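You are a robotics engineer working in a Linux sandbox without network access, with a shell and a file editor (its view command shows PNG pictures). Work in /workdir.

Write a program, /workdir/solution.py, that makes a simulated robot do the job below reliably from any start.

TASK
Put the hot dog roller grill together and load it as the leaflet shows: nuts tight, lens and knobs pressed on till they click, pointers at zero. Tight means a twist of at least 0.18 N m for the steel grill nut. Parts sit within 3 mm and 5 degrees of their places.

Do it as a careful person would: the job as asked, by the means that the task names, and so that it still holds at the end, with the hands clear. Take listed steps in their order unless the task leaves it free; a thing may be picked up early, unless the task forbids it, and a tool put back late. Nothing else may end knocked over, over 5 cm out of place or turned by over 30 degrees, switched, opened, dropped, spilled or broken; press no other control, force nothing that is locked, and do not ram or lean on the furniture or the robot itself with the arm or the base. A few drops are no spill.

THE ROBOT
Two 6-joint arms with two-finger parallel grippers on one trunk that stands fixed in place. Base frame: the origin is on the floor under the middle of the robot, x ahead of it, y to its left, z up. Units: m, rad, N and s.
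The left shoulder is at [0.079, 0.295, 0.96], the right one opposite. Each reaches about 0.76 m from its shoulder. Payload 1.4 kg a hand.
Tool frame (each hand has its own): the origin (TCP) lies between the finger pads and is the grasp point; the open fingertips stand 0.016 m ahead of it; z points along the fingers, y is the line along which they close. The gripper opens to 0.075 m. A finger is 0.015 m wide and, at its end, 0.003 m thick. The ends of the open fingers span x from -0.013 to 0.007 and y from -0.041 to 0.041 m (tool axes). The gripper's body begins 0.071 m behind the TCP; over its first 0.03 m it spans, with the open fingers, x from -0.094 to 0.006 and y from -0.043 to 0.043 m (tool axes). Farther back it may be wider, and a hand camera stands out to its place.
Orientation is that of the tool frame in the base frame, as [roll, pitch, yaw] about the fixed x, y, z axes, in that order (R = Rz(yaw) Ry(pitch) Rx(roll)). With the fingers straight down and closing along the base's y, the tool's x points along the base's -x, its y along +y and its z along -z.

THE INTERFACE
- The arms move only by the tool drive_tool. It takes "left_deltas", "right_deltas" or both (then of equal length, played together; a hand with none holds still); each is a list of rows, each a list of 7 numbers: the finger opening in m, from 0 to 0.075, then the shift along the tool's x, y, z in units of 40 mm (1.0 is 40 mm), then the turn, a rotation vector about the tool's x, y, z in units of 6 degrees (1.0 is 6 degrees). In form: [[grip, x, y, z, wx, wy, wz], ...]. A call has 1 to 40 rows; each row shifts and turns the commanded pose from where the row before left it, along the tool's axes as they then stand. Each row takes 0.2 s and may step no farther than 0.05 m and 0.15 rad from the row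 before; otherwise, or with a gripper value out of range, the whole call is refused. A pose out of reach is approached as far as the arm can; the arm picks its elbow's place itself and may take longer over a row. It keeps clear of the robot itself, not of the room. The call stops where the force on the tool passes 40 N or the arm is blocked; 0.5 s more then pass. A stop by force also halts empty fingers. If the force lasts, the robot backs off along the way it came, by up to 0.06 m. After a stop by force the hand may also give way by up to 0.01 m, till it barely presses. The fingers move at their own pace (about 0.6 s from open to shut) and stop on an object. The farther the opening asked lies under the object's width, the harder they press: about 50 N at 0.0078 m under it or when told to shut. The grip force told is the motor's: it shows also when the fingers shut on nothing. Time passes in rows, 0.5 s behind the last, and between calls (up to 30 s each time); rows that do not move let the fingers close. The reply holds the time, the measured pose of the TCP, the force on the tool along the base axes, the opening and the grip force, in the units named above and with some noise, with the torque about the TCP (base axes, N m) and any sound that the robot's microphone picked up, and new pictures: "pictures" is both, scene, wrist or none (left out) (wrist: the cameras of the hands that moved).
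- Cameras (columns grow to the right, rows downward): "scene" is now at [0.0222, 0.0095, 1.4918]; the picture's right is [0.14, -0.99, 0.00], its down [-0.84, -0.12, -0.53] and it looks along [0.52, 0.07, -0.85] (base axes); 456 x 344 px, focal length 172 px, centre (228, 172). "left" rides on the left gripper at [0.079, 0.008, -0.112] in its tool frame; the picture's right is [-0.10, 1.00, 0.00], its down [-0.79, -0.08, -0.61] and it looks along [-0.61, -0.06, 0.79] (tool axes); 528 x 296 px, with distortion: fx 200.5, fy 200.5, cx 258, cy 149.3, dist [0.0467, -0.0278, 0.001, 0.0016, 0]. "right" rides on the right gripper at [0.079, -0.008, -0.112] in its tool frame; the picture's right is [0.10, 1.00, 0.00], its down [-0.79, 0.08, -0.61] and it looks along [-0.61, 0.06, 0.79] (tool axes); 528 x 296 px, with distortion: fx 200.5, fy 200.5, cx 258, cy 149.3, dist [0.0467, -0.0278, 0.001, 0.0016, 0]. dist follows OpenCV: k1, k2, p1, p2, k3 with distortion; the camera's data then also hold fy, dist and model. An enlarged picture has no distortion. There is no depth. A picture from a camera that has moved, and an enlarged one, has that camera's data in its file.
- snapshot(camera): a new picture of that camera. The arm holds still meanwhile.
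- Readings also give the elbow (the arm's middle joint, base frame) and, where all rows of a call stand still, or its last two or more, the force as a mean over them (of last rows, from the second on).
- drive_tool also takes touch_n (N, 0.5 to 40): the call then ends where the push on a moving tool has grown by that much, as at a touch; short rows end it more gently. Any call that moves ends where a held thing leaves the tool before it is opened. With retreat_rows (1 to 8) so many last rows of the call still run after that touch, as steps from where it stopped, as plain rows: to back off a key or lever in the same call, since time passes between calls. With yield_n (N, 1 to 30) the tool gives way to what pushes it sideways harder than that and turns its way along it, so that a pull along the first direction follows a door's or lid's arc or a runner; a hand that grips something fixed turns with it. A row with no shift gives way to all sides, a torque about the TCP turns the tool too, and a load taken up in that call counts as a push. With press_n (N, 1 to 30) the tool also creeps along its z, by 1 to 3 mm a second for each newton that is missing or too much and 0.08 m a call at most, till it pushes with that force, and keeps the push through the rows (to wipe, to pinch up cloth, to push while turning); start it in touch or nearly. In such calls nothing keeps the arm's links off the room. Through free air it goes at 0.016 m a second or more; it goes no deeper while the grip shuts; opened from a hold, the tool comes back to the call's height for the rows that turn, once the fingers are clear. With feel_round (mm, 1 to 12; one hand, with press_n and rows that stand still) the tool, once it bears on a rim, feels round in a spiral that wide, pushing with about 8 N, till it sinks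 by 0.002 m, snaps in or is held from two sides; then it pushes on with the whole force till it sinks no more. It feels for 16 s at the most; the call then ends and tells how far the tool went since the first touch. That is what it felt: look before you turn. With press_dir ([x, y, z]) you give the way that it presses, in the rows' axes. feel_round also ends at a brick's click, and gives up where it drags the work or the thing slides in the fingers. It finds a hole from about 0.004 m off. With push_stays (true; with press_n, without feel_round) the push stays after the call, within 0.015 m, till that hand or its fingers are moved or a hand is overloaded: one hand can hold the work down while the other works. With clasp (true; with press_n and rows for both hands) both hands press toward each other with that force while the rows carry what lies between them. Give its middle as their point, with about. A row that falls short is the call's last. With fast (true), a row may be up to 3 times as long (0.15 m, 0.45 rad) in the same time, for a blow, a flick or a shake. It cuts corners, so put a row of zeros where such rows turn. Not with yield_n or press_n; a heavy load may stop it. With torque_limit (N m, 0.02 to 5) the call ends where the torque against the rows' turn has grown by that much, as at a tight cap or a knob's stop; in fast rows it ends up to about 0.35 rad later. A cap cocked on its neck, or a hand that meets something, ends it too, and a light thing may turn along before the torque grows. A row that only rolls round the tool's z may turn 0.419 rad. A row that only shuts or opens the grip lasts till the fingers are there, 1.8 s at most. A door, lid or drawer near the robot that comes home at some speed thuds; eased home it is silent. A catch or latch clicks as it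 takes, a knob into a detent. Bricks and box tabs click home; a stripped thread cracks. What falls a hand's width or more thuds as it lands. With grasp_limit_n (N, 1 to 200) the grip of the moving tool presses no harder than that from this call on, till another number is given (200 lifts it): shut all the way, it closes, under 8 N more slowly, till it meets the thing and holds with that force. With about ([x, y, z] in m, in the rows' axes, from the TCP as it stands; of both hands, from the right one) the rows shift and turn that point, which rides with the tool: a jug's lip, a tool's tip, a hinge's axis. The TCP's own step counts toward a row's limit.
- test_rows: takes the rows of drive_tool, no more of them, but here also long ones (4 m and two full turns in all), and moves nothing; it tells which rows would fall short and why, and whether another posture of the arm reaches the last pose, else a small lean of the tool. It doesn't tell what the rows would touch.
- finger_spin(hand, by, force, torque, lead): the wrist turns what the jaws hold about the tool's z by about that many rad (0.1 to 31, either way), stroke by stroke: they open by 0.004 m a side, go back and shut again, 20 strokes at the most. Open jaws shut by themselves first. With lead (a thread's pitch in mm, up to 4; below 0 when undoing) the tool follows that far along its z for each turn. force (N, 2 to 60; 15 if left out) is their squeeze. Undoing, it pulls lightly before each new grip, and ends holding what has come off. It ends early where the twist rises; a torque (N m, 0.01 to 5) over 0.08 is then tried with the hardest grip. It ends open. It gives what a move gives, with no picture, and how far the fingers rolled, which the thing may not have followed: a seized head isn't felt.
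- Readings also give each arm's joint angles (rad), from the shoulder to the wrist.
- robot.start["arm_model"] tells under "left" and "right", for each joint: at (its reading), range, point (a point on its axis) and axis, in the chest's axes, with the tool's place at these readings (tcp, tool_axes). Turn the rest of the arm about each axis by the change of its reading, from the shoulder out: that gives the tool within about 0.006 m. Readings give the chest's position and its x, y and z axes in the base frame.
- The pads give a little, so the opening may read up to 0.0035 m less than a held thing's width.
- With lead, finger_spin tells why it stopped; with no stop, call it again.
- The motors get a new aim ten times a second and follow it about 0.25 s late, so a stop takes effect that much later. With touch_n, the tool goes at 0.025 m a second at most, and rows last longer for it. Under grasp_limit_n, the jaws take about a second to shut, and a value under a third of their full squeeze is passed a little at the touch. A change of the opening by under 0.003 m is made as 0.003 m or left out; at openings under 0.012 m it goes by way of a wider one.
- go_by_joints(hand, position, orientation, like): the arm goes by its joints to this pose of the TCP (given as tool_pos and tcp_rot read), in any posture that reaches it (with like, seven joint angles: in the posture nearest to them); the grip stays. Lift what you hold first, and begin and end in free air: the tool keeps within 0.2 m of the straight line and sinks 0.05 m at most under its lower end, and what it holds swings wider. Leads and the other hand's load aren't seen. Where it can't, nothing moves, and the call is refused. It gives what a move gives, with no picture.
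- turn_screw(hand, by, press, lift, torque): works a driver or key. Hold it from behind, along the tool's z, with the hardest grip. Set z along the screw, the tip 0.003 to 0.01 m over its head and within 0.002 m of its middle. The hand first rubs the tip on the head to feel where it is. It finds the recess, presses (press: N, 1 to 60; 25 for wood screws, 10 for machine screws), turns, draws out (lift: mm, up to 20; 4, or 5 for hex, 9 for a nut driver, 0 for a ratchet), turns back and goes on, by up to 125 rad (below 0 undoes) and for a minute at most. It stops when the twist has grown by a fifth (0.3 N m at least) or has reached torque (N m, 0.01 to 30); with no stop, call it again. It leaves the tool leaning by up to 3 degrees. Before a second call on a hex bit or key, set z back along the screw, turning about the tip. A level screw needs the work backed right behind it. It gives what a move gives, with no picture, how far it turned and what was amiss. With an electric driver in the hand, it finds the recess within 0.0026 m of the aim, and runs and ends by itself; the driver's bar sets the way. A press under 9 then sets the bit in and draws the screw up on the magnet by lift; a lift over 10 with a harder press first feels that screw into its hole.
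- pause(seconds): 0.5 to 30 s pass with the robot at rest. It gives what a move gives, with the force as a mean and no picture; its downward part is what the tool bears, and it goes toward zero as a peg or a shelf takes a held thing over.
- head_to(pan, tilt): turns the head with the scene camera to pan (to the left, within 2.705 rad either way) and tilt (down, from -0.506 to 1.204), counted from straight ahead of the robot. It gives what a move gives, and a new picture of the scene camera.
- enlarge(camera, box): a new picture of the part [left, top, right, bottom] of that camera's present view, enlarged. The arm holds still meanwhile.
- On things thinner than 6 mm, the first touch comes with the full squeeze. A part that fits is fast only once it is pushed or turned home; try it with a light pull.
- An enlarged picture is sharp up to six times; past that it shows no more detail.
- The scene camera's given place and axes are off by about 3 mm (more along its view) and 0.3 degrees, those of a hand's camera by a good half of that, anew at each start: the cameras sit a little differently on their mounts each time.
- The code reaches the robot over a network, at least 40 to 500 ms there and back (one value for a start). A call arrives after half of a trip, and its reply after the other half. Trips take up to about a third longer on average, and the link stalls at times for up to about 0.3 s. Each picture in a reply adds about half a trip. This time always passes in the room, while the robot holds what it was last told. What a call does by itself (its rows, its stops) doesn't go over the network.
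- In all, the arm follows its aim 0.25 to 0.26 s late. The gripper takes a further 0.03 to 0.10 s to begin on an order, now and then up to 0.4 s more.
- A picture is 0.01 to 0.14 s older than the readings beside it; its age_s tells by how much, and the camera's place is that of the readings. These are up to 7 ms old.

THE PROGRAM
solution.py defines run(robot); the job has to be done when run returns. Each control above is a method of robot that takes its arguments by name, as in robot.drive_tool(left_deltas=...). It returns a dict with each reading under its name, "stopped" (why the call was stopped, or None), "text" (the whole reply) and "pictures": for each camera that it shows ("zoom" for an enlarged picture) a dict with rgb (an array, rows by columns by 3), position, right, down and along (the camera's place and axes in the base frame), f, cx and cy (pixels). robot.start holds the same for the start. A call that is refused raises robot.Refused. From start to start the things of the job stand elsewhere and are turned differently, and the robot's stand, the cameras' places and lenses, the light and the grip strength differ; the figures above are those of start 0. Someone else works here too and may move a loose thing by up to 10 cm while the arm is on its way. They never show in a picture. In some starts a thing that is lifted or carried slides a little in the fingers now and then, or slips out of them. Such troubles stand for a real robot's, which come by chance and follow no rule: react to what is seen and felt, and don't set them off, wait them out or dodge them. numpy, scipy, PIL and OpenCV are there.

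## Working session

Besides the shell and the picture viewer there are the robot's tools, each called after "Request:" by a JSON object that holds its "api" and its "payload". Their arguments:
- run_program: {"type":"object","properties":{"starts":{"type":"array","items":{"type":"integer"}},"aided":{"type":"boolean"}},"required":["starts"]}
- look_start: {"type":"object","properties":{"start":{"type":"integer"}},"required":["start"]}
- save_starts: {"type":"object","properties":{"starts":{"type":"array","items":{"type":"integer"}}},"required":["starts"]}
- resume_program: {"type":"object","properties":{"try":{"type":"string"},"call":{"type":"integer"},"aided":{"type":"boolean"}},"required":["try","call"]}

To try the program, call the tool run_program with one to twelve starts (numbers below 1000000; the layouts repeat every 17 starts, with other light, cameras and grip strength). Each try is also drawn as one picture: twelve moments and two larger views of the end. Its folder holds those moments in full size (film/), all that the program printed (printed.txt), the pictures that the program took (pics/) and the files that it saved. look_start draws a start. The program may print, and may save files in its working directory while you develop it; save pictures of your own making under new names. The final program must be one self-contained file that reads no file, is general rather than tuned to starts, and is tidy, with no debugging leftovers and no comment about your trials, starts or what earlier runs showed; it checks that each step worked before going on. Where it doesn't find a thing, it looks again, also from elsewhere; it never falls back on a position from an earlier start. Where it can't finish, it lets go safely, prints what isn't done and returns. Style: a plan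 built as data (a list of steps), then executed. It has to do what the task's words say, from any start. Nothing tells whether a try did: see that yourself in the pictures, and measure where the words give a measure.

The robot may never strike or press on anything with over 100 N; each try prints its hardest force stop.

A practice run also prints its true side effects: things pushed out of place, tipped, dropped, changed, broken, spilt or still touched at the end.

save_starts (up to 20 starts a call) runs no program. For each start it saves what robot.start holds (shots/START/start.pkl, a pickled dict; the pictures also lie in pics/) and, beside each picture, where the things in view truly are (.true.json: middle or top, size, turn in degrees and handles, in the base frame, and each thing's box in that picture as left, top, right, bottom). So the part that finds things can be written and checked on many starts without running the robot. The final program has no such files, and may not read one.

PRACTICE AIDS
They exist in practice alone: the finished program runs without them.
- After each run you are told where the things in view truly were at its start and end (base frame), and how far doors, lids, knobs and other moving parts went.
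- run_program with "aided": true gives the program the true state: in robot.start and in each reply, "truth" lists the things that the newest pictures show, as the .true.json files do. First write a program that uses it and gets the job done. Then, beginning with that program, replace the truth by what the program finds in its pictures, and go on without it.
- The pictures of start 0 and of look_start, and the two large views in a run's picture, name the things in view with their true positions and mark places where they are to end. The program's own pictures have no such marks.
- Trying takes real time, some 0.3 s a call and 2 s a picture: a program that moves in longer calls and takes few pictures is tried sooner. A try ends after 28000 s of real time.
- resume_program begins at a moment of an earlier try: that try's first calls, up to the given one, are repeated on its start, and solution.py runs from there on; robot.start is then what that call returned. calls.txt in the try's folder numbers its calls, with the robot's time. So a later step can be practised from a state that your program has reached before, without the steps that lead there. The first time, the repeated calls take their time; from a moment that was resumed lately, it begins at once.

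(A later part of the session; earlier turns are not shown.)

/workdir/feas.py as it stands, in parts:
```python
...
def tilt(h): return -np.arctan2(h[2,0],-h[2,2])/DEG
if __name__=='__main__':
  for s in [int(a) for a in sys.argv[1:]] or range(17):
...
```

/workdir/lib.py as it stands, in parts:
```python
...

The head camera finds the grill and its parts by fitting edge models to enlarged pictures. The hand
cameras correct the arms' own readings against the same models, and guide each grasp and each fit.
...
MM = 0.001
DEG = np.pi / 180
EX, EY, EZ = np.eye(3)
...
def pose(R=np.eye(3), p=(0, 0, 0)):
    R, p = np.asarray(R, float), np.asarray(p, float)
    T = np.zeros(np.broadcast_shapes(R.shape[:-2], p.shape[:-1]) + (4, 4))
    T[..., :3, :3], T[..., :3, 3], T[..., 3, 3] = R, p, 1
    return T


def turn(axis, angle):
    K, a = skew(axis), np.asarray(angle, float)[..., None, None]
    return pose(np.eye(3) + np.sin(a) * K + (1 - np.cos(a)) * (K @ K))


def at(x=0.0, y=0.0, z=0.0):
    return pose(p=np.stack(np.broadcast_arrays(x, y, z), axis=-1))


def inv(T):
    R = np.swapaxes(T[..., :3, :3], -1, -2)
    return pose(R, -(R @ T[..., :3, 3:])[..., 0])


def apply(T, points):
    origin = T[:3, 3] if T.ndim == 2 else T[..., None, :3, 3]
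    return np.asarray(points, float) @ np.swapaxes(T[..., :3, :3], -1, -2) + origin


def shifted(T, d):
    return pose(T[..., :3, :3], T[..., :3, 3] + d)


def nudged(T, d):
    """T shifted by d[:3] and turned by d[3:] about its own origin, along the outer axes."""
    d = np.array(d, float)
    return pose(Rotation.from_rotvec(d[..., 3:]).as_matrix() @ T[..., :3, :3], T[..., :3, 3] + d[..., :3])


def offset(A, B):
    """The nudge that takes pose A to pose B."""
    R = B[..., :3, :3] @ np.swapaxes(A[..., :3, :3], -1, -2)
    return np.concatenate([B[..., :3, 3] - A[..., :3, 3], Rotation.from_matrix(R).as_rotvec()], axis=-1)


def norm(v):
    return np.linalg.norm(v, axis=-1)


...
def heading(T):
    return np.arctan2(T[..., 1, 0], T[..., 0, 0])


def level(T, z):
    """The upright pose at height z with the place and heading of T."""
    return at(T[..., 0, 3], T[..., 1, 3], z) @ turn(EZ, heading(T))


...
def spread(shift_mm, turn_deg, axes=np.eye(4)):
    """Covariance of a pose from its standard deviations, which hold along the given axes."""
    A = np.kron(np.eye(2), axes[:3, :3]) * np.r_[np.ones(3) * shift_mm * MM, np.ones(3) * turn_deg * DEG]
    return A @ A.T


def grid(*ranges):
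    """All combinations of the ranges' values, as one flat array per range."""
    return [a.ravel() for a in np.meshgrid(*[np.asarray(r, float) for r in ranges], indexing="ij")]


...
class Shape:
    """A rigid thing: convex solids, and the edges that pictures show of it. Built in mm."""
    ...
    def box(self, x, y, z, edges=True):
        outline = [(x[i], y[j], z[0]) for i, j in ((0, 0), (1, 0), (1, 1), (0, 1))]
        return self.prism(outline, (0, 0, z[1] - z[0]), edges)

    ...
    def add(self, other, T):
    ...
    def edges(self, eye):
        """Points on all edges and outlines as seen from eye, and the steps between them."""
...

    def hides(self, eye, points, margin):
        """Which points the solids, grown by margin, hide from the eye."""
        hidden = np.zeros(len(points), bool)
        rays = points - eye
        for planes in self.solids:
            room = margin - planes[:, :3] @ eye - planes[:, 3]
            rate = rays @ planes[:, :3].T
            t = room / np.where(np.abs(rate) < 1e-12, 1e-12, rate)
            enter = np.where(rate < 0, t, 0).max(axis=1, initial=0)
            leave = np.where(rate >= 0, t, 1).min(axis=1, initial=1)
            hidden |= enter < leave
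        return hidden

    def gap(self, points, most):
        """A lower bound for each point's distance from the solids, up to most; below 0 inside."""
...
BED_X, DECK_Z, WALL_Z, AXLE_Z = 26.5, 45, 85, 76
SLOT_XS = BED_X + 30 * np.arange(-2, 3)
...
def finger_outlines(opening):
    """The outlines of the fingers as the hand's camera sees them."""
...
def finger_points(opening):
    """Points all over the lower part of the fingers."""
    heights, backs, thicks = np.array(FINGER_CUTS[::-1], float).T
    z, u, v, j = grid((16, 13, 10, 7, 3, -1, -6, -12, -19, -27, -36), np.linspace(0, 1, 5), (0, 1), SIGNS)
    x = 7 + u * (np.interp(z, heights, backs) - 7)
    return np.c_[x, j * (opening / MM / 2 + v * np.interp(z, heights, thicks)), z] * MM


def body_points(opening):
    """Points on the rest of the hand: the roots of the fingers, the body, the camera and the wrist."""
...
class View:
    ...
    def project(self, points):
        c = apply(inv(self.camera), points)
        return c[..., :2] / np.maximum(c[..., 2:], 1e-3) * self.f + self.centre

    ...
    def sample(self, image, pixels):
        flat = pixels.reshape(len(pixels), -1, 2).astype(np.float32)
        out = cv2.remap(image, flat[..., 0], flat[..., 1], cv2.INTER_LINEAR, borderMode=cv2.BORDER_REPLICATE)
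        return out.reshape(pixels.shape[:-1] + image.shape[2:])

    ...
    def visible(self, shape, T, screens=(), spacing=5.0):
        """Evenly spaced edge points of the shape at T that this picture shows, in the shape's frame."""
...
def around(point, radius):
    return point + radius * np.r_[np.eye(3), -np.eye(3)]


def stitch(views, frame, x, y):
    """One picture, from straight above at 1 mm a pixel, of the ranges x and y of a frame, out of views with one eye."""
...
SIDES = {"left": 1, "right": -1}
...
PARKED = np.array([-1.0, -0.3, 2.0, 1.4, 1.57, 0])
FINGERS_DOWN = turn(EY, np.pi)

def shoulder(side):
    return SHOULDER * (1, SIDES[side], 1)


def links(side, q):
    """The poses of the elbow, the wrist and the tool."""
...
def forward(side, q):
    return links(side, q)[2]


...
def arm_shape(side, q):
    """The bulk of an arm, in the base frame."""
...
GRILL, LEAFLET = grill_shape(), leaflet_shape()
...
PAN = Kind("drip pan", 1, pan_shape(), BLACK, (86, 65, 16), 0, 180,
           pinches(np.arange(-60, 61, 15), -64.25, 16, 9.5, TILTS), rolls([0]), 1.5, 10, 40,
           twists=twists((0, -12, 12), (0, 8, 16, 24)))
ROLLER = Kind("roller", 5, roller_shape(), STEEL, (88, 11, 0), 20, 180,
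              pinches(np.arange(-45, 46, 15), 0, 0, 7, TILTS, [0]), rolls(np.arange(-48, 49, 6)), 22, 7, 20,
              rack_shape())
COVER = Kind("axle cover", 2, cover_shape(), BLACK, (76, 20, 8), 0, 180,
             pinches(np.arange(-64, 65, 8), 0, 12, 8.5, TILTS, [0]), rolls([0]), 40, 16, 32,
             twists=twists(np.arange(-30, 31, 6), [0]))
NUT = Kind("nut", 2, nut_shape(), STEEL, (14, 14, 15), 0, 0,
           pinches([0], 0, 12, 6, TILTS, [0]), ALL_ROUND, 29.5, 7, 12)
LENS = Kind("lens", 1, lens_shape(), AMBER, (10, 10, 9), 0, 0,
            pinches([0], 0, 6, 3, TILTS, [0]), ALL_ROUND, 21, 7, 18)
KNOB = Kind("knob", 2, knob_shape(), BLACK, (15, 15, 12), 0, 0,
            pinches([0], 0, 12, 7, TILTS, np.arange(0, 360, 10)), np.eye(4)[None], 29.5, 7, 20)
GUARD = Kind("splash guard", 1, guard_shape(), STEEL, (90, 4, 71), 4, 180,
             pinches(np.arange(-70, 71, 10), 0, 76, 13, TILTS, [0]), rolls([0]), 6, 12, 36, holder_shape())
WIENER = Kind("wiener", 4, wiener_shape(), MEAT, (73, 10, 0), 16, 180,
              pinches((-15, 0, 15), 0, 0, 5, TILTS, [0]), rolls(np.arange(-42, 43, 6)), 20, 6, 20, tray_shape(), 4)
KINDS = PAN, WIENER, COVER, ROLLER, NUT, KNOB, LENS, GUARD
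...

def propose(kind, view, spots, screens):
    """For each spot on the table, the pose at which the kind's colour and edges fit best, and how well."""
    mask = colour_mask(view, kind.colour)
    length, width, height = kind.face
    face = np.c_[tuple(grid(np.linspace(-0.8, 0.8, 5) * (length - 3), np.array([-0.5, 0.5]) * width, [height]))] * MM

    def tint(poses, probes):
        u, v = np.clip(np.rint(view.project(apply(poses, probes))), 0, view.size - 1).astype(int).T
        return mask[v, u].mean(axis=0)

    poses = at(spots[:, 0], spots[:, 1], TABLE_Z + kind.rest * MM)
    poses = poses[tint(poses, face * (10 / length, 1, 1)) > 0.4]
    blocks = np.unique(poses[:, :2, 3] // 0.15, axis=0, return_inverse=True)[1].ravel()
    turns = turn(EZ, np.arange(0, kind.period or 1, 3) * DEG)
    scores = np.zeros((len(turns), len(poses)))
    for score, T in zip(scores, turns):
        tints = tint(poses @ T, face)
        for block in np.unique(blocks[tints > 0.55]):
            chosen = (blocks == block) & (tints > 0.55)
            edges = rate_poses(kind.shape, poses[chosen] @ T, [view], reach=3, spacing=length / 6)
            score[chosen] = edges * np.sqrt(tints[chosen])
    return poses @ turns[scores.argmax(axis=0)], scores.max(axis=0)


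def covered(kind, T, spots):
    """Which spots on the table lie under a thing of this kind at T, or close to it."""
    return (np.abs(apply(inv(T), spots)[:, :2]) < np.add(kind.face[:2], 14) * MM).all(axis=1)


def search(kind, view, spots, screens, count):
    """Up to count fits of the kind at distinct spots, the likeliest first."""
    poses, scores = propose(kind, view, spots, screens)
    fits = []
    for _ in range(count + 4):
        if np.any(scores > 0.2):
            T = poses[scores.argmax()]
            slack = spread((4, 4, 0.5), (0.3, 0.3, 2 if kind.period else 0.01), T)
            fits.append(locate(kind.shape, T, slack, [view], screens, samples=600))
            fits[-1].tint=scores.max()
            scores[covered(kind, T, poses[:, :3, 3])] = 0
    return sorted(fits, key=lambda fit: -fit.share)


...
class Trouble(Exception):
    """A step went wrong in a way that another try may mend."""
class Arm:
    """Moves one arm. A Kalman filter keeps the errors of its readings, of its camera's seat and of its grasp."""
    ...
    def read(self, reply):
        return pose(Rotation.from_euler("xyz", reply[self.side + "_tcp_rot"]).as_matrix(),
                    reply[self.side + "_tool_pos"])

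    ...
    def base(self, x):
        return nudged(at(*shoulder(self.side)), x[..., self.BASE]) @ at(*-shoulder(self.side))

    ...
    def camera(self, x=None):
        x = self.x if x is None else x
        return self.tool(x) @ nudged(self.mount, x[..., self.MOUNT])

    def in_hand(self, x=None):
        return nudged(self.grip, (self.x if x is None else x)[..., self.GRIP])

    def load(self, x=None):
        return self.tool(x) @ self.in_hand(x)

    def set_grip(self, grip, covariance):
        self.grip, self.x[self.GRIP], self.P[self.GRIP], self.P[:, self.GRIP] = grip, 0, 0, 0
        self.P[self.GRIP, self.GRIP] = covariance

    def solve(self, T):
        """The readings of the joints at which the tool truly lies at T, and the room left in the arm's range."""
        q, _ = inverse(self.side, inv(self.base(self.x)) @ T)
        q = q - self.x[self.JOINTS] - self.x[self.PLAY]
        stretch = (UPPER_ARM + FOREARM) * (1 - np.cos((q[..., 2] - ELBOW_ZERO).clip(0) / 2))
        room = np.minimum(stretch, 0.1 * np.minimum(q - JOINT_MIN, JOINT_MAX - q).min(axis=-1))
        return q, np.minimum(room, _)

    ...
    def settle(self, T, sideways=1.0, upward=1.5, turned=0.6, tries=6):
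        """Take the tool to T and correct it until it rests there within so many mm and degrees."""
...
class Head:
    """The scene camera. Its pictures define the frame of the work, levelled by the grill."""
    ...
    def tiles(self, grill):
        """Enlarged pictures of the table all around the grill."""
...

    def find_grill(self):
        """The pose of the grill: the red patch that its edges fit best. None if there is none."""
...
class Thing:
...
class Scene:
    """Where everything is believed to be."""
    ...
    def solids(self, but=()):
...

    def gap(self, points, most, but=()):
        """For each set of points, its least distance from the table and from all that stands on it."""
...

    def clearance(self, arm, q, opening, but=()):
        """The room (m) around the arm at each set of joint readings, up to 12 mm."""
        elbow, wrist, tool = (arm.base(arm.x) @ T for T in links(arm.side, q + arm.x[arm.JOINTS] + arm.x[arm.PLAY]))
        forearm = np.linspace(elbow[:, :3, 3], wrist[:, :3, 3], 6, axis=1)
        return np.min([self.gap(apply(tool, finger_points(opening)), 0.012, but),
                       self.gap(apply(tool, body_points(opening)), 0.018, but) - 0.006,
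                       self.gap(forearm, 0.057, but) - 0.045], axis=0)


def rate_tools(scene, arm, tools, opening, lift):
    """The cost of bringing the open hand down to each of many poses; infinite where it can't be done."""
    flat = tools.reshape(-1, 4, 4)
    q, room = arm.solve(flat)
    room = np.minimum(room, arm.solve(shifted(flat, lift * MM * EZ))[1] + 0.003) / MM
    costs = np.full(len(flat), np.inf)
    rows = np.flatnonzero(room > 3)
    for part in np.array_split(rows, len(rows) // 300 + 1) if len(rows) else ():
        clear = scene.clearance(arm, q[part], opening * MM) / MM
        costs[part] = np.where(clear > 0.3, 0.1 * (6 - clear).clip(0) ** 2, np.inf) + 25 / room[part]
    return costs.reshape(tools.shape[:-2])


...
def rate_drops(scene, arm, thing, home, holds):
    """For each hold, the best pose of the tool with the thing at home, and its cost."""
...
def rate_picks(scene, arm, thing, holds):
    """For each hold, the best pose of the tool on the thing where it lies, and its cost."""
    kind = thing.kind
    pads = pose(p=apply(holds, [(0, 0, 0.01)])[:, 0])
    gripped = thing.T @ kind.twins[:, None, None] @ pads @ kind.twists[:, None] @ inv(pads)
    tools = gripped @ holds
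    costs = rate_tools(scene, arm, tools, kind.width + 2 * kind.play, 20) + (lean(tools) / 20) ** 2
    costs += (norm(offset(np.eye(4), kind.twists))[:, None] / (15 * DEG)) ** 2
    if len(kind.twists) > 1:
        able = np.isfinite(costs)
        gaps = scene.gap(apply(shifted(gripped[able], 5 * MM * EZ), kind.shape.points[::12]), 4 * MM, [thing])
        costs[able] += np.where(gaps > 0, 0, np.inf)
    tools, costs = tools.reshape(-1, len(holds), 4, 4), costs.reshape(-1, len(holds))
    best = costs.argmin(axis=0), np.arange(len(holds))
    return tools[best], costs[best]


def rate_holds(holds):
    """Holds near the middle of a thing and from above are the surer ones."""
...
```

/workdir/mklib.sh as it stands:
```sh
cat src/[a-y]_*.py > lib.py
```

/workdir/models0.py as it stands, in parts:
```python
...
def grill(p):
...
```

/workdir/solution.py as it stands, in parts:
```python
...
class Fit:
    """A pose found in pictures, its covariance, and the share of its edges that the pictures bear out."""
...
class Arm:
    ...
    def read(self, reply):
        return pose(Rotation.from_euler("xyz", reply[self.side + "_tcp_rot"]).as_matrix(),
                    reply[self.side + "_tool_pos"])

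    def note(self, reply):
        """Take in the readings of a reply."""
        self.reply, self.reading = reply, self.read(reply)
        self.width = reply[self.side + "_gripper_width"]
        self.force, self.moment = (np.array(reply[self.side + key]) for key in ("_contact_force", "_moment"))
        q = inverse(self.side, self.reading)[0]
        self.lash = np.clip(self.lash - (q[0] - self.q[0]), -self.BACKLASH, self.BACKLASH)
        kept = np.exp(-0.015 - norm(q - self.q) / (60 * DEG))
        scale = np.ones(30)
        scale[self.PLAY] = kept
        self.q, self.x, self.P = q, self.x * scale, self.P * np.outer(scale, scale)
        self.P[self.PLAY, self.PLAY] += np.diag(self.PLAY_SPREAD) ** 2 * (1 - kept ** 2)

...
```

View /workdir/v/a.png

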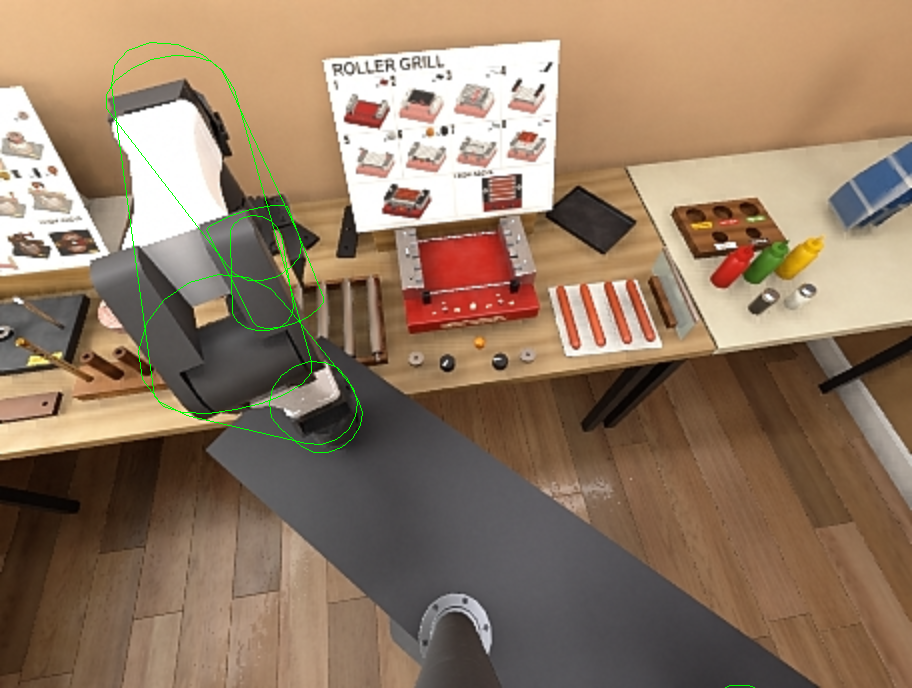

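```bash
cd /workdir && python3 - <<'E'
s=open('src/e_kinematics.py').read()
s=s.replace("FINGERS_DOWN =","RAISED = np.array([-0.6, -0.5, 1.3, 0.6, 1.57, 0])\nREADY = np.array([0, 0.0, 1.75, 0.95, 1.57, 0])\nCHEST = Shape().box((-90, 90), (-385, 385), (860, 895), False)\nFINGERS_DOWN =")
open('src/e_kinematics.py','w').write(s)

s=open('src/f_kinds.py').read()
i=s.index("def search(")
s=s[:i]+'''def pointed(view, T):
    """The pose of a knob, turned to where its white pointer shows."""
    poses = T @ turn(EZ, np.arange(0, 360, 3) * DEG)
    pointer = np.c_[tuple(grid(np.arange(4, 12), (-1, 0, 1), [22]))] * MM
    return poses[view.sample(view.image[..., 0], view.project(apply(poses, pointer))).mean(axis=1).argmax()]


def search(kind, view, spots, screens, count):
    """The poses of up to count things of the kind that lie at some of the spots."""
    poses, scores = propose(kind, view, spots)
    found = []
    for _ in range(count + 4):
        if np.any(scores > 0.2):
            T, score = poses[scores.argmax()], scores.max()
            scores[covered(kind, T, poses[:, :3, 3])] = 0
            T = pointed(view, T) if kind is KNOB else T
            fit = locate(kind.shape, T, resting(kind, T, 4, 2), [view], screens, samples=600)
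            found.append((fit.share * score ** 0.5 * (fit.count > 15), fit.T))
    return [T for rating, T in sorted(found, key=lambda f: -f[0])[:count] if rating > 0.28]


def resting(kind, T, shift_mm, turn_deg):
    """Covariance of the pose of a thing that lies on the table or in its stand."""
    turned = turn_deg if kind.period else 2 * turn_deg if kind is KNOB else 0.01
    return spread((shift_mm, shift_mm, 0.4), (2.5 if kind is GUARD else 0.3, 0.3, turned), T)


'''
s=s.replace("def propose(kind, view, spots, screens):","def propose(kind, view, spots):")
open('src/f_kinds.py','w').write(s)

s=open('src/i_scene.py').read()
i=s.index("    def clearance"); j=s.index("def rate_tools")
s=s[:i]+'''    def clearance(self, arm, q, opening, most=0.008):
        """The room around the arm and what it holds, at each set of joint readings."""
        elbow, wrist, tool = (arm.base(arm.x) @ T for T in links(arm.side, q + arm.x[arm.JOINTS] + arm.x[arm.PLAY]))
        parts = [(apply(tool, finger_points(opening)), 0), (apply(tool, body_points(opening)), 0.006),
                 (np.linspace(elbow[:, :3, 3], wrist[:, :3, 3], 6, axis=1), 0.045)]
        if arm.held:
            parts.append((apply(tool @ arm.in_hand(), arm.held.kind.shape.surface()), 0))
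        return np.min([self.gap(points, most + bulk, [arm.held]) - bulk for points, bulk in parts], axis=0)

    def free_spots(self, but=()):
        """Points on the table, 3 mm apart, where nothing known stands."""
        spots = np.c_[tuple(grid(np.arange(-0.235, 0.3, 0.003), np.arange(-0.53, 0.53, 0.003), [0.02]))]
        spots = apply(self.grill, spots[np.minimum(GRILL.gap(spots, 0.01), LEAFLET.gap(spots, 0.01)) > 0.005])
        for thing in self.things:
            spots = spots if thing in but else spots[~covered(thing.kind, thing.T, spots)]
        return spots


def route(scene, arm, goal):
    """A way in joint space to the goal that draws the arm up and in as far as it needs to stay clear."""
    ends = np.array([arm.q, goal])
    drawn_in = (READY - ends) * (0, 1, 1, 1, 1, 0)
    best = None
    for shares in itertools.product((0, 0.2, 0.45, 0.8), repeat=2):
        if best and sum(shares) > best[0]:
            continue
        path = np.array([ends[0], *(ends + drawn_in * np.array(shares)[:, None]), ends[1]])
        q = np.concatenate([np.linspace(a, b, n, endpoint=False) for a, b, n in zip(path, path[1:], (4, 22, 4))])
        tools = forward(arm.side, np.r_[ends, q])[:, :3, 3]
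        wanted = np.minimum(0.035, 0.004 + 0.3 * norm(tools[2:, None] - tools[:2]).min(axis=1))
        short = (wanted - scene.clearance(arm, q, max(arm.opening, arm.width), 0.035)).clip(0)
        cost = sum(shares) + ((short / 0.005) ** 2).sum()
        if not best or cost < best[0]:
            best = cost, path[1:]
    return best[1]


'''+s[j:]
s=s.replace("kind.shape.points[::12]","kind.shape.surface()")
open('src/i_scene.py','w').write(s)

s=open('src/b_shape.py').read()
s=s.replace("    def hides(",'''    def surface(self):
        """Points spread over the edges and corners."""
        return np.concatenate([self.edges(EZ)[0][::14], *[corners[::2] for corners in self.corners]])

    def hides(''')
open('src/b_shape.py','w').write(s)
E
cat > src/j_job.py <<'E'
# ---------------------------------------------------------------- the skills

@dataclass
class Grasp:
    arm: Arm
    thing: Thing
    hold: np.ndarray
    tool: np.ndarray
    cost: float


class Job:
    def __init__(self, robot):
        self.robot, self.head, self.scene = robot, Head(robot), None
        self.arms = [Arm(robot, side) for side in SIDES]

    # -- finding things

    def robot_screens(self):
        return [(shape, np.eye(4), 0.004) for shape in (CHEST, *[arm_shape(arm.side, arm.q) for arm in self.arms])]

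    def clear_view(self, points):
        """Take the arms out of the head's way."""
        for arm in self.arms:
            postures = arm.q, PARKED, RAISED
            hidden = [arm_shape(arm.side, q).hides(self.head.wide.camera[:3, 3], points, 0).mean() for q in postures]
            best = np.argmin(np.add(hidden, (0, 0.01, 0.02)))
            if best:
                self.travel(arm, postures[best])

    def survey(self):
        for arm in self.arms:
            arm.swing([PARKED], 0.035)
        self.scene = scene = Scene(self.head.find_grill())
        self.clear_view(scene.free_spots()[::37])
        view = stitch(self.head.tiles(scene.grill), scene.grill, (-0.3, 0.36), (-0.6, 0.6))
        screens = scene.fixtures[:2] + self.robot_screens()
        for kind in KINDS:
            for T in search(kind, view, scene.free_spots(), screens, kind.count):
                scene.things.append(Thing(kind, T))
                scene.fixtures += [(kind.stand, level(T, T[2, 3]))] if kind.stand else []

    # -- moving and looking

    def travel(self, arm, q):
        for other in self.arms:
            if other is not arm and not other.held and norm(other.q - PARKED) > 0.2 and norm(other.q - RAISED) > 0.2:
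                other.swing(route(self.scene, other, PARKED), 0.035)
        arm.swing(route(self.scene, arm, q), 0.025 if arm.held else 0.035)

    def travel_to(self, arm, tool):
        self.travel(arm, arm.solve(tool)[0])

    def screens(self, arm, but=()):
        return arm.screens() + [(shape, T, 0.5 * MM) for shape, T in self.scene.solids([arm.held, *but])]

    def see_grill(self, arm, views, **search):
        screens = [screen for screen in self.screens(arm) if screen[0] is not GRILL]
        return arm.observe(GRILL, lambda x: self.scene.grill, views, spread(0.1, 0.03), screens, 0.35, **search)

    def calibrate(self, arm):
        """Learn where the hand's camera sits, and how the arm's readings differ from its true pose."""
        scene, target = self.scene, apply(self.scene.grill, (-0.02, 0, 0.05))
        toward = np.arctan2(*(target - shoulder(arm.side))[1::-1])
        arm.opening = 0.075
        for i, (tilt, roll, far) in enumerate(((25, 0, 0.22), (40, 60, 0.15), (25, -60, 0.15))):
            more, back = grid(np.arange(0, 31, 5), np.arange(0, 0.3, 0.03))
            tools = (at(*target) @ turn(EZ, toward) @ FINGERS_DOWN @ turn(EY, -(tilt + more) * DEG)
                     @ turn(EZ, roll * DEG) @ at(z=-far - back))
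            q, room = arm.solve(tools)
            able = (room > 0.01) & (scene.clearance(arm, q, 0.075, 0.05) > 0.045)
            self.travel(arm, q[np.where(able, more / 200 + back, np.inf).argmin()])
            if i == 0:
                view = arm.view(apply(arm.tool(), finger_points(arm.width)[:70]), 2)
                arm.observe(finger_outlines(arm.width), arm.tool, [view], spread(0.3, 0.2))
                self.see_grill(arm, [arm.view(around(target, 0.25))], samples=5000)
            self.see_grill(arm, [arm.view(apply(scene.grill, np.concatenate(GRILL.corners)))])
        arm.calibrated = True

    def see_thing(self, arm, thing, shift_mm=2.5, turn_deg=1.5):
        kind = thing.kind
        view = arm.view(np.concatenate([around(p, 0.012) for p in apply(thing.T, kind.shape.surface()[::5])]))
        fit = arm.observe(kind.shape, lambda x: thing.T, [view], resting(kind, thing.T, shift_mm, turn_deg),
                          self.screens(arm, [thing]))
        if fit:
            thing.T = fit.T
        return fit

    def see_held(self, arm):
        shape = arm.held.kind.shape
        view = arm.view(np.concatenate([around(p, 0.008) for p in apply(arm.load(), shape.surface()[::5])]))
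        return arm.observe(shape, arm.load, [view], spread(0.05, 0.03), self.screens(arm)[:1] + self.screens(arm)[2:])

    # -- taking and placing

    def plan_grasp(self, thing, home):
        kind, grasps = thing.kind, []
        for arm in self.arms:
            costs = rate_holds(kind.holds) + rate_drops(self.scene, arm, thing, home, kind.holds)[1]
            holds, costs = kind.holds[np.isfinite(costs)], costs[np.isfinite(costs)]
            if len(holds):
                tools, more = rate_picks(self.scene, arm, thing, holds)
                i = (costs + more).argmin()
                grasps.append(Grasp(arm, thing, holds[i], tools[i], costs[i] + more[i] + 2 * (not arm.calibrated)))
        return min([g for g in grasps if np.isfinite(g.cost)], key=lambda g: g.cost, default=None)

    def pick(self, grasp):
        arm, thing, kind = grasp.arm, grasp.thing, grasp.thing.kind
        on_thing = inv(thing.T) @ grasp.tool
        arm.opening = (kind.width + 2 * kind.play) * MM
        self.travel_to(arm, grasp.tool @ at(z=-0.045))
        if not self.see_thing(arm, thing):
            raise Trouble(f"the {kind.name} isn't where it was")
        arm.settle(thing.T @ on_thing @ at(z=-0.022), 1.5, 3, 1.0)
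        arm.settle(thing.T @ on_thing)
        miss = offset(np.eye(4), inv(thing.T @ on_thing) @ arm.tool()) * (1, 0, 1, 0, 1, 0)
        arm.jaws(0, grasp_limit_n=kind.squeeze)
        arm.held = thing
        arm.set_grip(inv(grasp.hold @ nudged(np.eye(4), miss)), spread((1.5, 0.6, 1.5), (1.5, 3, 1.5)))
        arm.move(shifted(arm.tool(), 0.03 * EZ), 0.008)
        if not self.see_held(arm):
            raise Trouble(f"the {kind.name} isn't in the hand")

    def seat(self, arm, home, entry):
        thing, kind = arm.held, arm.held.kind
        arm.held = None
        tool, cost = rate_drops(self.scene, arm, thing, home, inv(arm.in_hand())[None])
        arm.held = thing
        goal = home @ kind.twins[norm(offset(home @ kind.twins, tool[0] @ arm.in_hand())).argmin()]

        def over(height):
            return shifted(goal, height * MM * EZ) @ inv(arm.in_hand())

        self.travel_to(arm, over(kind.lift + 12))
        for attempt in range(4):
            self.see_held(arm)
            self.see_grill(arm, [arm.view(np.concatenate([around(p, 0.03) for p in apply(home, kind.shape.surface()[::5])]))])
            arm.settle(over(entry + 4), 0.7, 1.5, 0.4)
            for height in np.arange(entry + 1, -7, -3):
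                arm.move(over(height))
                miss = offset(arm.tool(), over(height))
                arm.lead += 0.5 * miss * (1, 1, 0, 1, 1, 1)
                if miss[2] < -0.008:
                    break
            if (arm.load()[2, 3] - home[2, 3]) < 2 * MM:
                return True
            arm.move(over(entry + 8))
        return False

    def release(self, arm):
        thing = arm.held
        thing.T, arm.held = arm.load(), None
        arm.jaws((thing.kind.width + 5) * MM, grasp_limit_n=200)
        arm.move(arm.tool() @ at(z=-0.03), 0.008)


E
cat > exp/rec.py <<'E'
import pickle, time, os
np.set_printoptions(precision=2,suppress=True,linewidth=200)
U=np.array([1e3]*3+[57.3]*3)
LOG=[]
def log(*a):
    with open('trace.txt','a') as f: print(*a,file=f)
def F(v,d=1): return '['+' '.join(f'{x:.{d}f}' for x in np.ravel(v))+']'
class Rec:
    def __init__(s,robot):
        s.r=robot; s.start=robot.start; s.Refused=robot.Refused; s.f=open('log.pkl','wb'); s.n=0; s.dump('start',{},robot.start); s.t=0; s.job=None; LOG.append(s)
    def dump(s,name,k,r):
        d={a:b for a,b in r.items() if a!='pictures'}
        d['pictures']={c:{a:b for a,b in p.items() if a!='rgb'} for c,p in r.get('pictures',{}).items()}
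        pickle.dump((s.n,name,k,d),s.f); s.f.flush()
    def __getattr__(s,name):
        if name.startswith('__'): raise AttributeError(name)
        def call(**k):
            r=getattr(s.r,name)(**k); s.n+=1; s.dump(name,k,r); s.t=r.get('t',s.t)
            if r.get('stopped'): log(f'#{s.n} STOPPED',r['stopped'])
            for line in r['text'].split('\n'):
                if any(w in line.lower() for w in ('sound','click','heard','thud','crack')): log(f'#{s.n} TEXT',line[:200])
            return r
        return call
def N(): return f'#{LOG[0].n}'
def overlay(view,shape,T,screens,name):
    im=cv2.resize(view.rgb[:,:,::-1],None,fx=1.5,fy=1.5,interpolation=cv2.INTER_CUBIC)
    P=view.visible(shape,T,screens,5)[0]
    for u,v in (view.project(apply(T,P))+0.5)*1.5-0.5: cv2.circle(im,(int(round(u*4)),int(round(v*4))),3,(0,255,0),-1,cv2.LINE_AA,2)
    cv2.putText(im,name,(3,14),0,.5,(255,255,0),1); cv2.imwrite(f'o_{name.split()[0]}.jpg',im,[cv2.IMWRITE_JPEG_QUALITY,88])
def shape_name(shape): return 'grill' if shape is GRILL else next((k.name.split()[-1] for k in KINDS if k.shape is shape),'fingers')
_locate=locate
LAST={}
def locate(shape,prior,cov,views,screens=(),**k):
    fit=_locate(shape,prior,cov,views,screens,**k); LAST.update(fit=fit,prior=prior,T=fit.T.copy(),views=[(v,v.camera.copy()) for v in views]); return fit
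_observe=Arm.observe
def observe(self,shape,place,views,slack,screens=(),*a,**k):
    tool=self.tool(); t0=time.process_time(); r=_observe(self,shape,place,views,slack,screens,*a,**k); fit=LAST['fit']
    name=f'{LOG[0].n:04d}_{shape_name(shape)}'
    for i,(v,cam) in enumerate(LAST['views']):
        keep=v.camera; v.camera=cam; overlay(v,shape,LAST['T'],screens,name+'b'*i+f' {fit.share:.2f}'); v.camera=keep
    log(N(),'SEE',self.side[0],shape_name(shape),'ok' if r else 'FAIL',f'share {fit.share:.2f} n {fit.count} off',F(offset(LAST['prior'],LAST['T'])*U),'sd',F(np.sqrt(np.diag(fit.covariance))*U,2),'tool',F(offset(tool,self.tool())*U),f'{time.process_time()-t0:.1f}s')
    return r
Arm.observe=observe
_move=Arm.move
def move(self,T,*a,**k):
    way=offset(self.tool(),T); _move(self,T,*a,**k)
    log(N(),'  mv',self.side[0],'way',F(way*U),'miss',F(offset(self.tool(),T)*U),'lead',F(self.lead*U),'F',F(self.force),'M',F(self.moment,2),f'w {self.width*1e3:.1f}')
Arm.move=move
_swing=Arm.swing
def swing(self,path,*a,**k):
    _swing(self,path,*a,**k); log(N(),' swing',self.side[0],'q',F(self.q/DEG,0),'miss',F(offset(self.reading,self.aim)*U),f't {LOG[0].t:.0f}')
Arm.swing=swing
_jaws=Arm.jaws
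def jaws(self,o,**k):
    tool=self.tool(); _jaws(self,o,**k); log(N(),' jaws',self.side[0],f'{o*1e3:.1f} -> {self.width*1e3:.1f} f {self.reply[self.side+"_gripper_force"]:.0f} moved',F(offset(tool,self.tool())*U),'F',F(self.force))
Arm.jaws=jaws
def H(job,x,y,z,yaw=0): return job.scene.grill@at(x*MM,y*MM,z*MM)@turn(EZ,yaw*DEG)
def show(job,T): L=inv(job.scene.grill)@T; return F(L[:3,3]*1e3)+f' yaw {heading(L)/DEG:.1f}'
def say(*a): print(*a); log(N(),'==',*a)
E
cat > exp/e10.py <<'E'
def run(robot):
    robot=Rec(robot); job=Job(robot); job.survey(); sc=job.scene
    say([sum(t.kind is k for t in sc.things) for k in KINDS])
    for kind,home,entry in [(PAN,H(job,BED_X,0,DECK_Z,90),6)]+[(ROLLER,H(job,x,0,AXLE_Z,90),13) for x in SLOT_XS[:2:-1]]:
        gs=[g for g in (job.plan_grasp(t,home) for t in sc.things if t.kind is kind and not t.placed) if g]
        g=min(gs,key=lambda g:g.cost)
        if not g.arm.calibrated: job.calibrate(g.arm); g=job.plan_grasp(g.thing,home)
        say(kind.name,g.arm.side,round(g.cost,1),show(job,g.thing.T))
        job.pick(g); ok=job.seat(g.arm,home,entry); job.release(g.arm); g.thing.placed=True
        say(ok,show(job,g.thing.T),robot.t,time.process_time())
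    job.travel(g.arm,PARKED)
E
cat > mk.sh <<'E'
sh mklib.sh; cat lib.py exp/rec.py exp/$1.py > solution.py; python3 -c "import ast;ast.parse(open('solution.py').read())"
E
sh mk.sh e10; (while true; do ps aux --sort=-rss | head -4 | cut -c1-150; sleep 30; done > v/ps.txt 2>&1 &)
```

```text
(no output)
```

Request:
{"api": "run_program", "payload": {"starts": [7]}}

```text
start 7: the program crashed; ended at 11 s after 13 calls; force stops 0; side effects: none; picture: runs/013_start7/film.png
truly, at the start (base frame, m): roller grill middle [0.57, 0.015, 0.795], turned -90.0 degrees; black drip pan middle [0.678, -0.287, 0.748], turned -165.0 degrees; grill roller middle [0.477, 0.396, 0.76], turned -1.0 degrees; grill roller middle [0.476, 0.346, 0.76], turned -1.0 degrees; grill roller middle [0.475, 0.296, 0.76], turned -1.0 degrees; grill roller middle [0.475, 0.246, 0.76], turned -1.0 degrees; grill roller middle [0.474, 0.194, 0.76], turned -1.0 degrees; axle cover middle [0.635, 0.252, 0.746], turned 9.0 degrees; axle cover middle [0.744, 0.392, 0.746], turned -163.0 degrees; splash guard middle [0.454, -0.39, 0.782], turned 4.0 degrees; smoked wiener middle [0.445, -0.169, 0.756], turned 0.0 degrees; smoked wiener middle [0.445, -0.219, 0.756], turned 0.0 degrees; smoked wiener middle [0.445, -0.272, 0.756], turned 0.0 degrees; smoked wiener middle [0.445, -0.319, 0.756], turned 0.0 degrees; steel grill nut middle [0.409, 0.143, 0.749], turned -99.0 degrees; grill knob middle [0.402, 0.078, 0.751], turned 98.0 degrees
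truly, at the end (base frame, m): roller grill middle [0.57, 0.015, 0.795], turned -90.0 degrees; black drip pan middle [0.678, -0.287, 0.748], turned -165.0 degrees; grill roller middle [0.477, 0.396, 0.76], turned -1.0 degrees; grill roller middle [0.476, 0.346, 0.76], turned -1.0 degrees; grill roller middle [0.475, 0.296, 0.76], turned -1.0 degrees; grill roller middle [0.475, 0.246, 0.76], turned -1.0 degrees; grill roller middle [0.474, 0.194, 0.76], turned -1.0 degrees; axle cover middle [0.635, 0.252, 0.746], turned 9.0 degrees; axle cover middle [0.744, 0.392, 0.746], turned -163.0 degrees; splash guard middle [0.454, -0.39, 0.782], turned 4.0 degrees; smoked wiener middle [0.445, -0.169, 0.756], turned 0.0 degrees; smoked wiener middle [0.445, -0.219, 0.756], turned 0.0 degrees; smoked wiener middle [0.445, -0.272, 0.756], turned 0.0 degrees; smoked wiener middle [0.445, -0.319, 0.756], turned 0.0 degrees; steel grill nut middle [0.409, 0.143, 0.749], turned -99.0 degrees; grill knob middle [0.402, 0.078, 0.751], turned 98.0 degrees
Traceback (most recent call last):
  File "solution.py", line 1397, in run
    robot=Rec(robot); job=Job(robot); job.survey(); sc=job.scene
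                                      ~~~~~~~~~~^^
  File "solution.py", line 1219, in survey
    for T in search(kind, view, scene.free_spots(), screens, kind.count):
             ~~~~~~^^^^^^^^^^^^^^^^^^^^^^^^^^^^^^^^^^^^^^^^^^^^^^^^^^^^^
  File "solution.py", line 822, in search
    fit = locate(kind.shape, T, resting(kind, T, 4, 2), [view], screens, samples=600)
  File "solution.py", line 1370, in locate
    fit=_locate(shape,prior,cov,views,screens,**k); LAST.update(fit=fit,prior=prior,T=fit.T.copy(),views=[(v,v.camera.copy()) for v in views]); return fit
  File "solution.py", line 574, in locate
    first = refine(shape, prior, views, prior, covariance, screens)
  File "solution.py", line 542, in refine
    seen = [view.visible(shape, T, screens, spacing)[:2] for view in views]
            ~~~~~~~~~~~~^^^^^^^^^^^^^^^^^^^^^^^^^^^^
  File "solution.py", line 489, in visible
    for other, place, margin in screens:
        ^^^^^^^^^^^^^^^^^^^^
ValueError: not enough values to unpack (expected 3, got 2)
```

```bash
cd /workdir && cat v/ps.txt | head -8; pkill -f "sleep 30"; pkill -f "while true"; sed -i 's/screens = scene.fixtures\[:2\] + self.robot_screens()/screens = [(shape, T, 0.002) for shape, T in scene.fixtures[:2]] + self.robot_screens()/' src/j_job.py && cat > mock.py <<'E'
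"""kinematic stand-in: python3 mock.py START  (runs solution.py's run with perfect tracking and perfect sight)"""
import sys,os,pickle,json,glob,numpy as np,runpy,types
os.makedirs('/tmp/mock%d'%os.getpid(),exist_ok=True); os.chdir('/tmp/mock%d'%os.getpid())
S=types.ModuleType('sol'); sys.modules['sol']=S; exec(compile(open('/workdir/solution.py').read(),'solution.py','exec'),S.__dict__)
globals().update({k:v for k,v in S.__dict__.items() if not k.startswith('__')})
class Robot:
    class Refused(Exception): pass
    def __init__(s,n):
        s.start=pickle.load(open(f'/workdir/shots/{n}/start.pkl','rb')); s.state={k:v for k,v in s.start.items() if k!='pictures'}; s.state.update(stopped=None,text='',pictures={}); s.job=None; s.low=1
        s.T={h:pose(Rotation.from_euler('xyz',s.start[h+'_tcp_rot']).as_matrix(),s.start[h+'_tool_pos']) for h in SIDES}
    def drive_tool(s,**k):
        for h in SIDES:
            for r in k.get(h+'_deltas',[]):
                d=np.array(r[1:])*np.repeat((0.04,6*DEG),3); assert norm(d[:3])<=0.05 and norm(d[3:])<=0.15 or (norm(d[3:5])<1e-6 and abs(d[5])<.419),d
                s.T[h]=s.T[h]@nudged(np.eye(4),d); s.state['t']+=0.2
                s.state.update({h+'_tool_pos':s.T[h][:3,3].copy(),h+'_tcp_rot':Rotation.from_matrix(s.T[h][:3,:3]).as_euler('xyz'),h+'_gripper_width':r[0] or s.shut,h+'_contact_force':np.zeros(3),h+'_moment':np.zeros(3)})
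        s.state['t']+=0.7; return dict(s.state)
    def enlarge(s,**k): s.state['t']+=0.3; return dict(stopped=None,text='',pictures={'zoom':dict(s.start['pictures'][k['camera']],dist=None)})
    shut=0.02
def scene_of(n):
    tr=json.load(open(f'/workdir/shots/{n}/pics/000_scene.true.json'))['things']
    g=[t for t in tr if t['name']=='roller grill'][0]; G=at(*g['centre'][:2],0.74)@turn(EZ,(g['yaw']+90)*DEG)
    sc=Scene(G); K={'pan':PAN,'roller':ROLLER,'cover':COVER,'guard':GUARD,'wiener':WIENER,'nut':NUT,'knob':KNOB}
    for t in tr:
        k=K.get(t['name'].split()[-1])
        if k:
            T=at(*t['centre'][:2],0.74+k.rest*MM)@turn(EZ,(t['yaw']+90*(k in(COVER,KNOB)))*DEG); sc.things.append(Thing(k,T))
            if k.stand: sc.fixtures.append((k.stand,T))
    for k,x,y in ((LENS,-.17,0),(KNOB,-.19,-.06),(NUT,-.16,-.12)): sc.things.append(Thing(k,G@at(x,y)@turn(EZ,n*1.3)))
    return sc
def survey(self):
    for arm in self.arms: arm.swing([PARKED],0.035)
    self.scene=scene_of(START); self.clear_view(self.scene.free_spots()[::37])
def observe(self,shape,place,views,*a,**k): return Fit(place(self.x),np.eye(6)*1e-8,0.8,100)
Job.survey=survey; Arm.observe=observe
if os.path.exists('/workdir/mock_more.py'): exec(open('/workdir/mock_more.py').read())
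if __name__=='__main__':
    for a in sys.argv[1:]:
        START=int(a); print('START',START); S.LOG.clear(); S.run(Robot(START))
E
sh mk.sh e10; export OMP_NUM_THREADS=1 OPENBLAS_NUM_THREADS=1; time python3 mock.py 7; cat /tmp/mock*/trace.txt | cut -c1-150 | head -30
```

```text
USER       PID %CPU %MEM    VSZ   RSS TTY      STAT START   TIME COMMAND
root         1  0.2  0.3  65120 13044 ?        S<Ll 18:04   0:15 /process_api --firecracker-init --addr 0.0.0.0:2024 --max-ws-buffer-size 32768 --bloc
agent      445  0.0  0.1   5996  4972 ?        Ss   18:04   0:00 bash /dev/fd/3
USER       PID %CPU %MEM    VSZ   RSS TTY      STAT START   TIME COMMAND
root         1  0.2  0.3  65120 13044 ?        S<Ll 18:04   0:15 /process_api --firecracker-init --addr 0.0.0.0:2024 --max-ws-buffer-size 32768 --bloc
agent      445  0.0  0.1   5940  4956 ?        Ss   18:04   0:00 bash /dev/fd/3
START 7
[1, 4, 2, 5, 2, 2, 1, 1]
drip pan right 5.0 [108.0 -302.0 0.0] yaw -165.0
True [26.5 0.0 40.0] yaw -90.0 46.000000000000064 0.987024239
roller left 4.7 [-93.0 381.0 20.0] yaw -1.0
True [86.5 -0.0 72.0] yaw -90.0 91.9000000000005 4.684190068
roller left 4.0 [-96.0 179.0 20.0] yaw -1.0
True [56.5 -0.0 72.0] yaw -90.0 119.10000000000075 7.808667307
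#1  swing l q [-57 -17 115 80 90 0] miss [-0.0 -0.0 -0.0 0.0 -0.0 -0.0] t 3
#2  swing r q [-57 -17 115 80 90 0] miss [0.0 -0.0 -0.0 -0.0 -0.0 0.0] t 6
#2 == [1, 4, 2, 5, 2, 2, 1, 1]
#3  swing r q [33 38 53 64 90 -0] miss [-0.0 0.0 -0.0 -0.0 0.0 -0.0] t 11
#7  swing r q [27 22 105 13 86 56] miss [-0.0 0.0 -0.0 -0.0 0.0 0.0] t 15
#9  swing r q [37 39 67 49 92 -56] miss [-0.0 0.0 -0.0 -0.0 0.0 0.0] t 20
#10 == drip pan right 5.0 [108.0 -302.0 0.0] yaw -165.0
#11  swing r q [5 48 85 7 84 -8] miss [-0.0 0.0 -0.0 0.0 0.0 0.0] t 25
#13   mv r way [14.4 2.7 -17.6 0.0 -0.0 -0.1] miss [-0.0 0.0 -0.0 -0.0 0.0 -0.0] lead [0.0 0.0 0.0 0.0 0.0 0.0] F [0.0 0.0 0.0] M [0.00 0.00 0.00] w 2
#14   mv r way [13.7 3.7 -16.9 -0.0 0.0 -0.0] miss [-0.0 0.0 -0.0 -0.0 -0.0 -0.0] lead [0.0 0.0 0.0 0.0 0.0 0.0] F [0.0 0.0 0.0] M [0.00 0.00 0.00] w 
#15  jaws r 0.0 -> 20.0 f 0 moved [0.0 0.0 0.0 0.0 0.0 0.0] F [0.0 0.0 0.0]
#16   mv r way [0.0 0.0 30.0 0.0 0.0 0.0] miss [-0.0 -0.0 -0.0 -0.0 0.0 -0.0] lead [0.0 0.0 0.0 0.0 0.0 0.0] F [0.0 0.0 0.0] M [0.00 0.00 0.00] w 20.0
#18  swing r q [25 58 49 54 54 -59] miss [-0.0 -0.0 -0.0 -0.0 0.0 -0.0] t 37
#21   mv r way [-0.6 1.0 -42.0 -0.0 -0.0 0.1] miss [-0.0 0.0 0.0 0.0 -0.0 0.0] lead [0.0 0.0 0.0 0.0 0.0 0.0] F [0.0 0.0 0.0] M [0.00 0.00 0.00] w 20.
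#22   mv r way [-0.0 0.0 -3.0 0.0 -0.0 0.0] miss [-0.0 0.0 -0.0 0.0 -0.0 -0.0] lead [0.0 0.0 0.0 0.0 0.0 0.0] F [0.0 0.0 0.0] M [0.00 0.00 0.00] w 20.
#23   mv r way [-0.0 0.0 -3.0 0.0 -0.0 -0.0] miss [-0.0 0.0 0.0 -0.0 0.0 0.0] lead [-0.0 0.0 0.0 0.0 -0.0 -0.0] F [0.0 0.0 0.0] M [0.00 0.00 0.00] w 2
#24   mv r way [-0.0 0.0 -3.0 -0.0 0.0 0.0] miss [-0.0 -0.0 -0.0 -0.0 -0.0 0.0] lead [-0.0 0.0 0.0 -0.0 -0.0 -0.0] F [0.0 0.0 0.0] M [0.00 0.00 0.00] 
#25   mv r way [-0.0 -0.0 -3.0 -0.0 -0.0 0.0] miss [-0.0 -0.0 -0.0 0.0 0.0 0.0] lead [-0.0 -0.0 0.0 -0.0 -0.0 -0.0] F [0.0 0.0 0.0] M [0.00 0.00 0.00]
#26   mv r way [-0.0 -0.0 -3.0 0.0 0.0 0.0] miss [-0.0 -0.0 0.0 -0.0 -0.0 -0.0] lead [-0.0 -0.0 0.0 -0.0 0.0 0.0] F [0.0 0.0 0.0] M [0.00 0.00 0.00] w
#27  jaws r 6.5 -> 6.5 f 0 moved [0.0 0.0 0.0 0.0 0.0 0.0] F [0.0 0.0 0.0]
#28   mv r way [0.0 -19.3 23.0 0.0 0.0 0.0] miss [0.0 0.0 -0.0 -0.0 -0.0 -0.0] lead [-0.0 -0.0 0.0 -0.0 0.0 -0.0] F [0.0 0.0 0.0] M [0.00 0.00 0.00] w
#28 == True [26.5 0.0 40.0] yaw -90.0 46.000000000000064 0.987024239
#29  swing r q [-57 -17 115 80 90 0] miss [-0.0 0.0 -0.0 -0.0 0.0 -0.0] t 52
#30  swing l q [30 33 61 61 90 0] miss [-0.0 0.0 -0.0 -0.0 0.0 -0.0] t 57
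#34  swing l q [36 19 110 11 94 -56] miss [0.0 0.0 -0.0 -0.0 -0.0 0.0] t 61
#36  swing l q [25 35 74 46 88 56] miss [0.0 0.0 -0.0 -0.0 -0.0 0.0] t 66
#37 == roller left 4.7 [-93.0 381.0 20.0] yaw -1.0
#38  swing l q [-15 27 112 16 83 -15] miss [0.0 0.0 -0.0 -0.0 -0.0 -0.0] t 70
#40   mv l way [9.5 0.7 -20.8 -0.0 0.0 0.1] miss [0.0 0.0 -0.0 0.0 -0.0 0.0] lead [0.0 0.0 0.0 0.0 0.0 0.0] F [0.0 0.0 0.0] M [0.00 0.00 0.00] w 36.0
#41   mv l way [9.3 -0.2 -19.9 0.0 -0.0 0.0] miss [0.0 0.0 -0.0 -0.0 0.0 0.0] lead [0.0 0.0 0.0 0.0 0.0 0.0] F [0.0 0.0 0.0] M [0.00 0.00 0.00] w 36.0
real	0m7.916s
user	0m7.806s
sys	0m0.092s
```

Request:
{"api": "run_program", "payload": {"starts": [7]}}

```text
start 7: the program ran to its end; ended at 237 s after 189 calls; force stops 0; side effects: none; picture: runs/014_start7/film.png
truly, at the start (base frame, m): roller grill middle [0.57, 0.015, 0.795], turned -90.0 degrees; black drip pan middle [0.678, -0.287, 0.748], turned -165.0 degrees; grill roller middle [0.477, 0.396, 0.76], turned -1.0 degrees; grill roller middle [0.476, 0.346, 0.76], turned -1.0 degrees; grill roller middle [0.475, 0.296, 0.76], turned -1.0 degrees; grill roller middle [0.475, 0.246, 0.76], turned -1.0 degrees; grill roller middle [0.474, 0.194, 0.76], turned -1.0 degrees; axle cover middle [0.635, 0.252, 0.746], turned 9.0 degrees; axle cover middle [0.744, 0.392, 0.746], turned -163.0 degrees; splash guard middle [0.454, -0.39, 0.782], turned 4.0 degrees; smoked wiener middle [0.445, -0.169, 0.756], turned 0.0 degrees; smoked wiener middle [0.445, -0.219, 0.756], turned 0.0 degrees; smoked wiener middle [0.445, -0.272, 0.756], turned 0.0 degrees; smoked wiener middle [0.445, -0.319, 0.756], turned 0.0 degrees; steel grill nut middle [0.409, 0.143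, 0.749], turned -99.0 degrees; grill knob middle [0.402, 0.078, 0.751], turned 98.0 degrees
truly, at the end (base frame, m): roller grill middle [0.57, 0.015, 0.795], turned -90.0 degrees; black drip pan middle [0.597, 0.012, 0.793], turned -90.0 degrees; grill roller middle [0.477, 0.395, 0.76], turned -1.0 degrees; grill roller middle [0.476, 0.345, 0.76], turned -1.0 degrees; grill roller middle [0.475, 0.295, 0.76], turned -1.0 degrees; grill roller middle [0.626, 0.014, 0.816], turned -90.0 degrees; grill roller middle [0.656, 0.014, 0.816], turned 90.0 degrees; axle cover middle [0.635, 0.252, 0.746], turned 9.0 degrees; axle cover middle [0.744, 0.392, 0.746], turned -163.0 degrees; splash guard middle [0.454, -0.39, 0.782], turned 4.0 degrees; smoked wiener middle [0.445, -0.169, 0.756], turned 0.0 degrees; smoked wiener middle [0.445, -0.219, 0.756], turned 0.0 degrees; smoked wiener middle [0.445, -0.272, 0.756], turned 0.0 degrees; smoked wiener middle [0.445, -0.319, 0.756], turned 0.0 degrees; steel grill nut middle [0.409, 0.143, 0.749], turned -99.0 degrees; grill knob middle [0.402, 0.078, 0.751], turned 98.0 degrees
[1, 4, 2, 5, 2, 2, 1, 1]
drip pan right 5.0 [107.6 -302.7 -0.0] yaw 14.9
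True [27.4 4.4 46.0] yaw -89.6 70.5 17.163579015
roller right 6.6 [-95.9 179.0 20.0] yaw -0.8
False [83.4 -1.0 89.6] yaw 90.0 137.8 21.989806335
roller left 4.6 [-95.5 230.4 20.0] yaw -0.8
False [53.8 0.3 92.6] yaw -90.2 230.6 30.089685422
```

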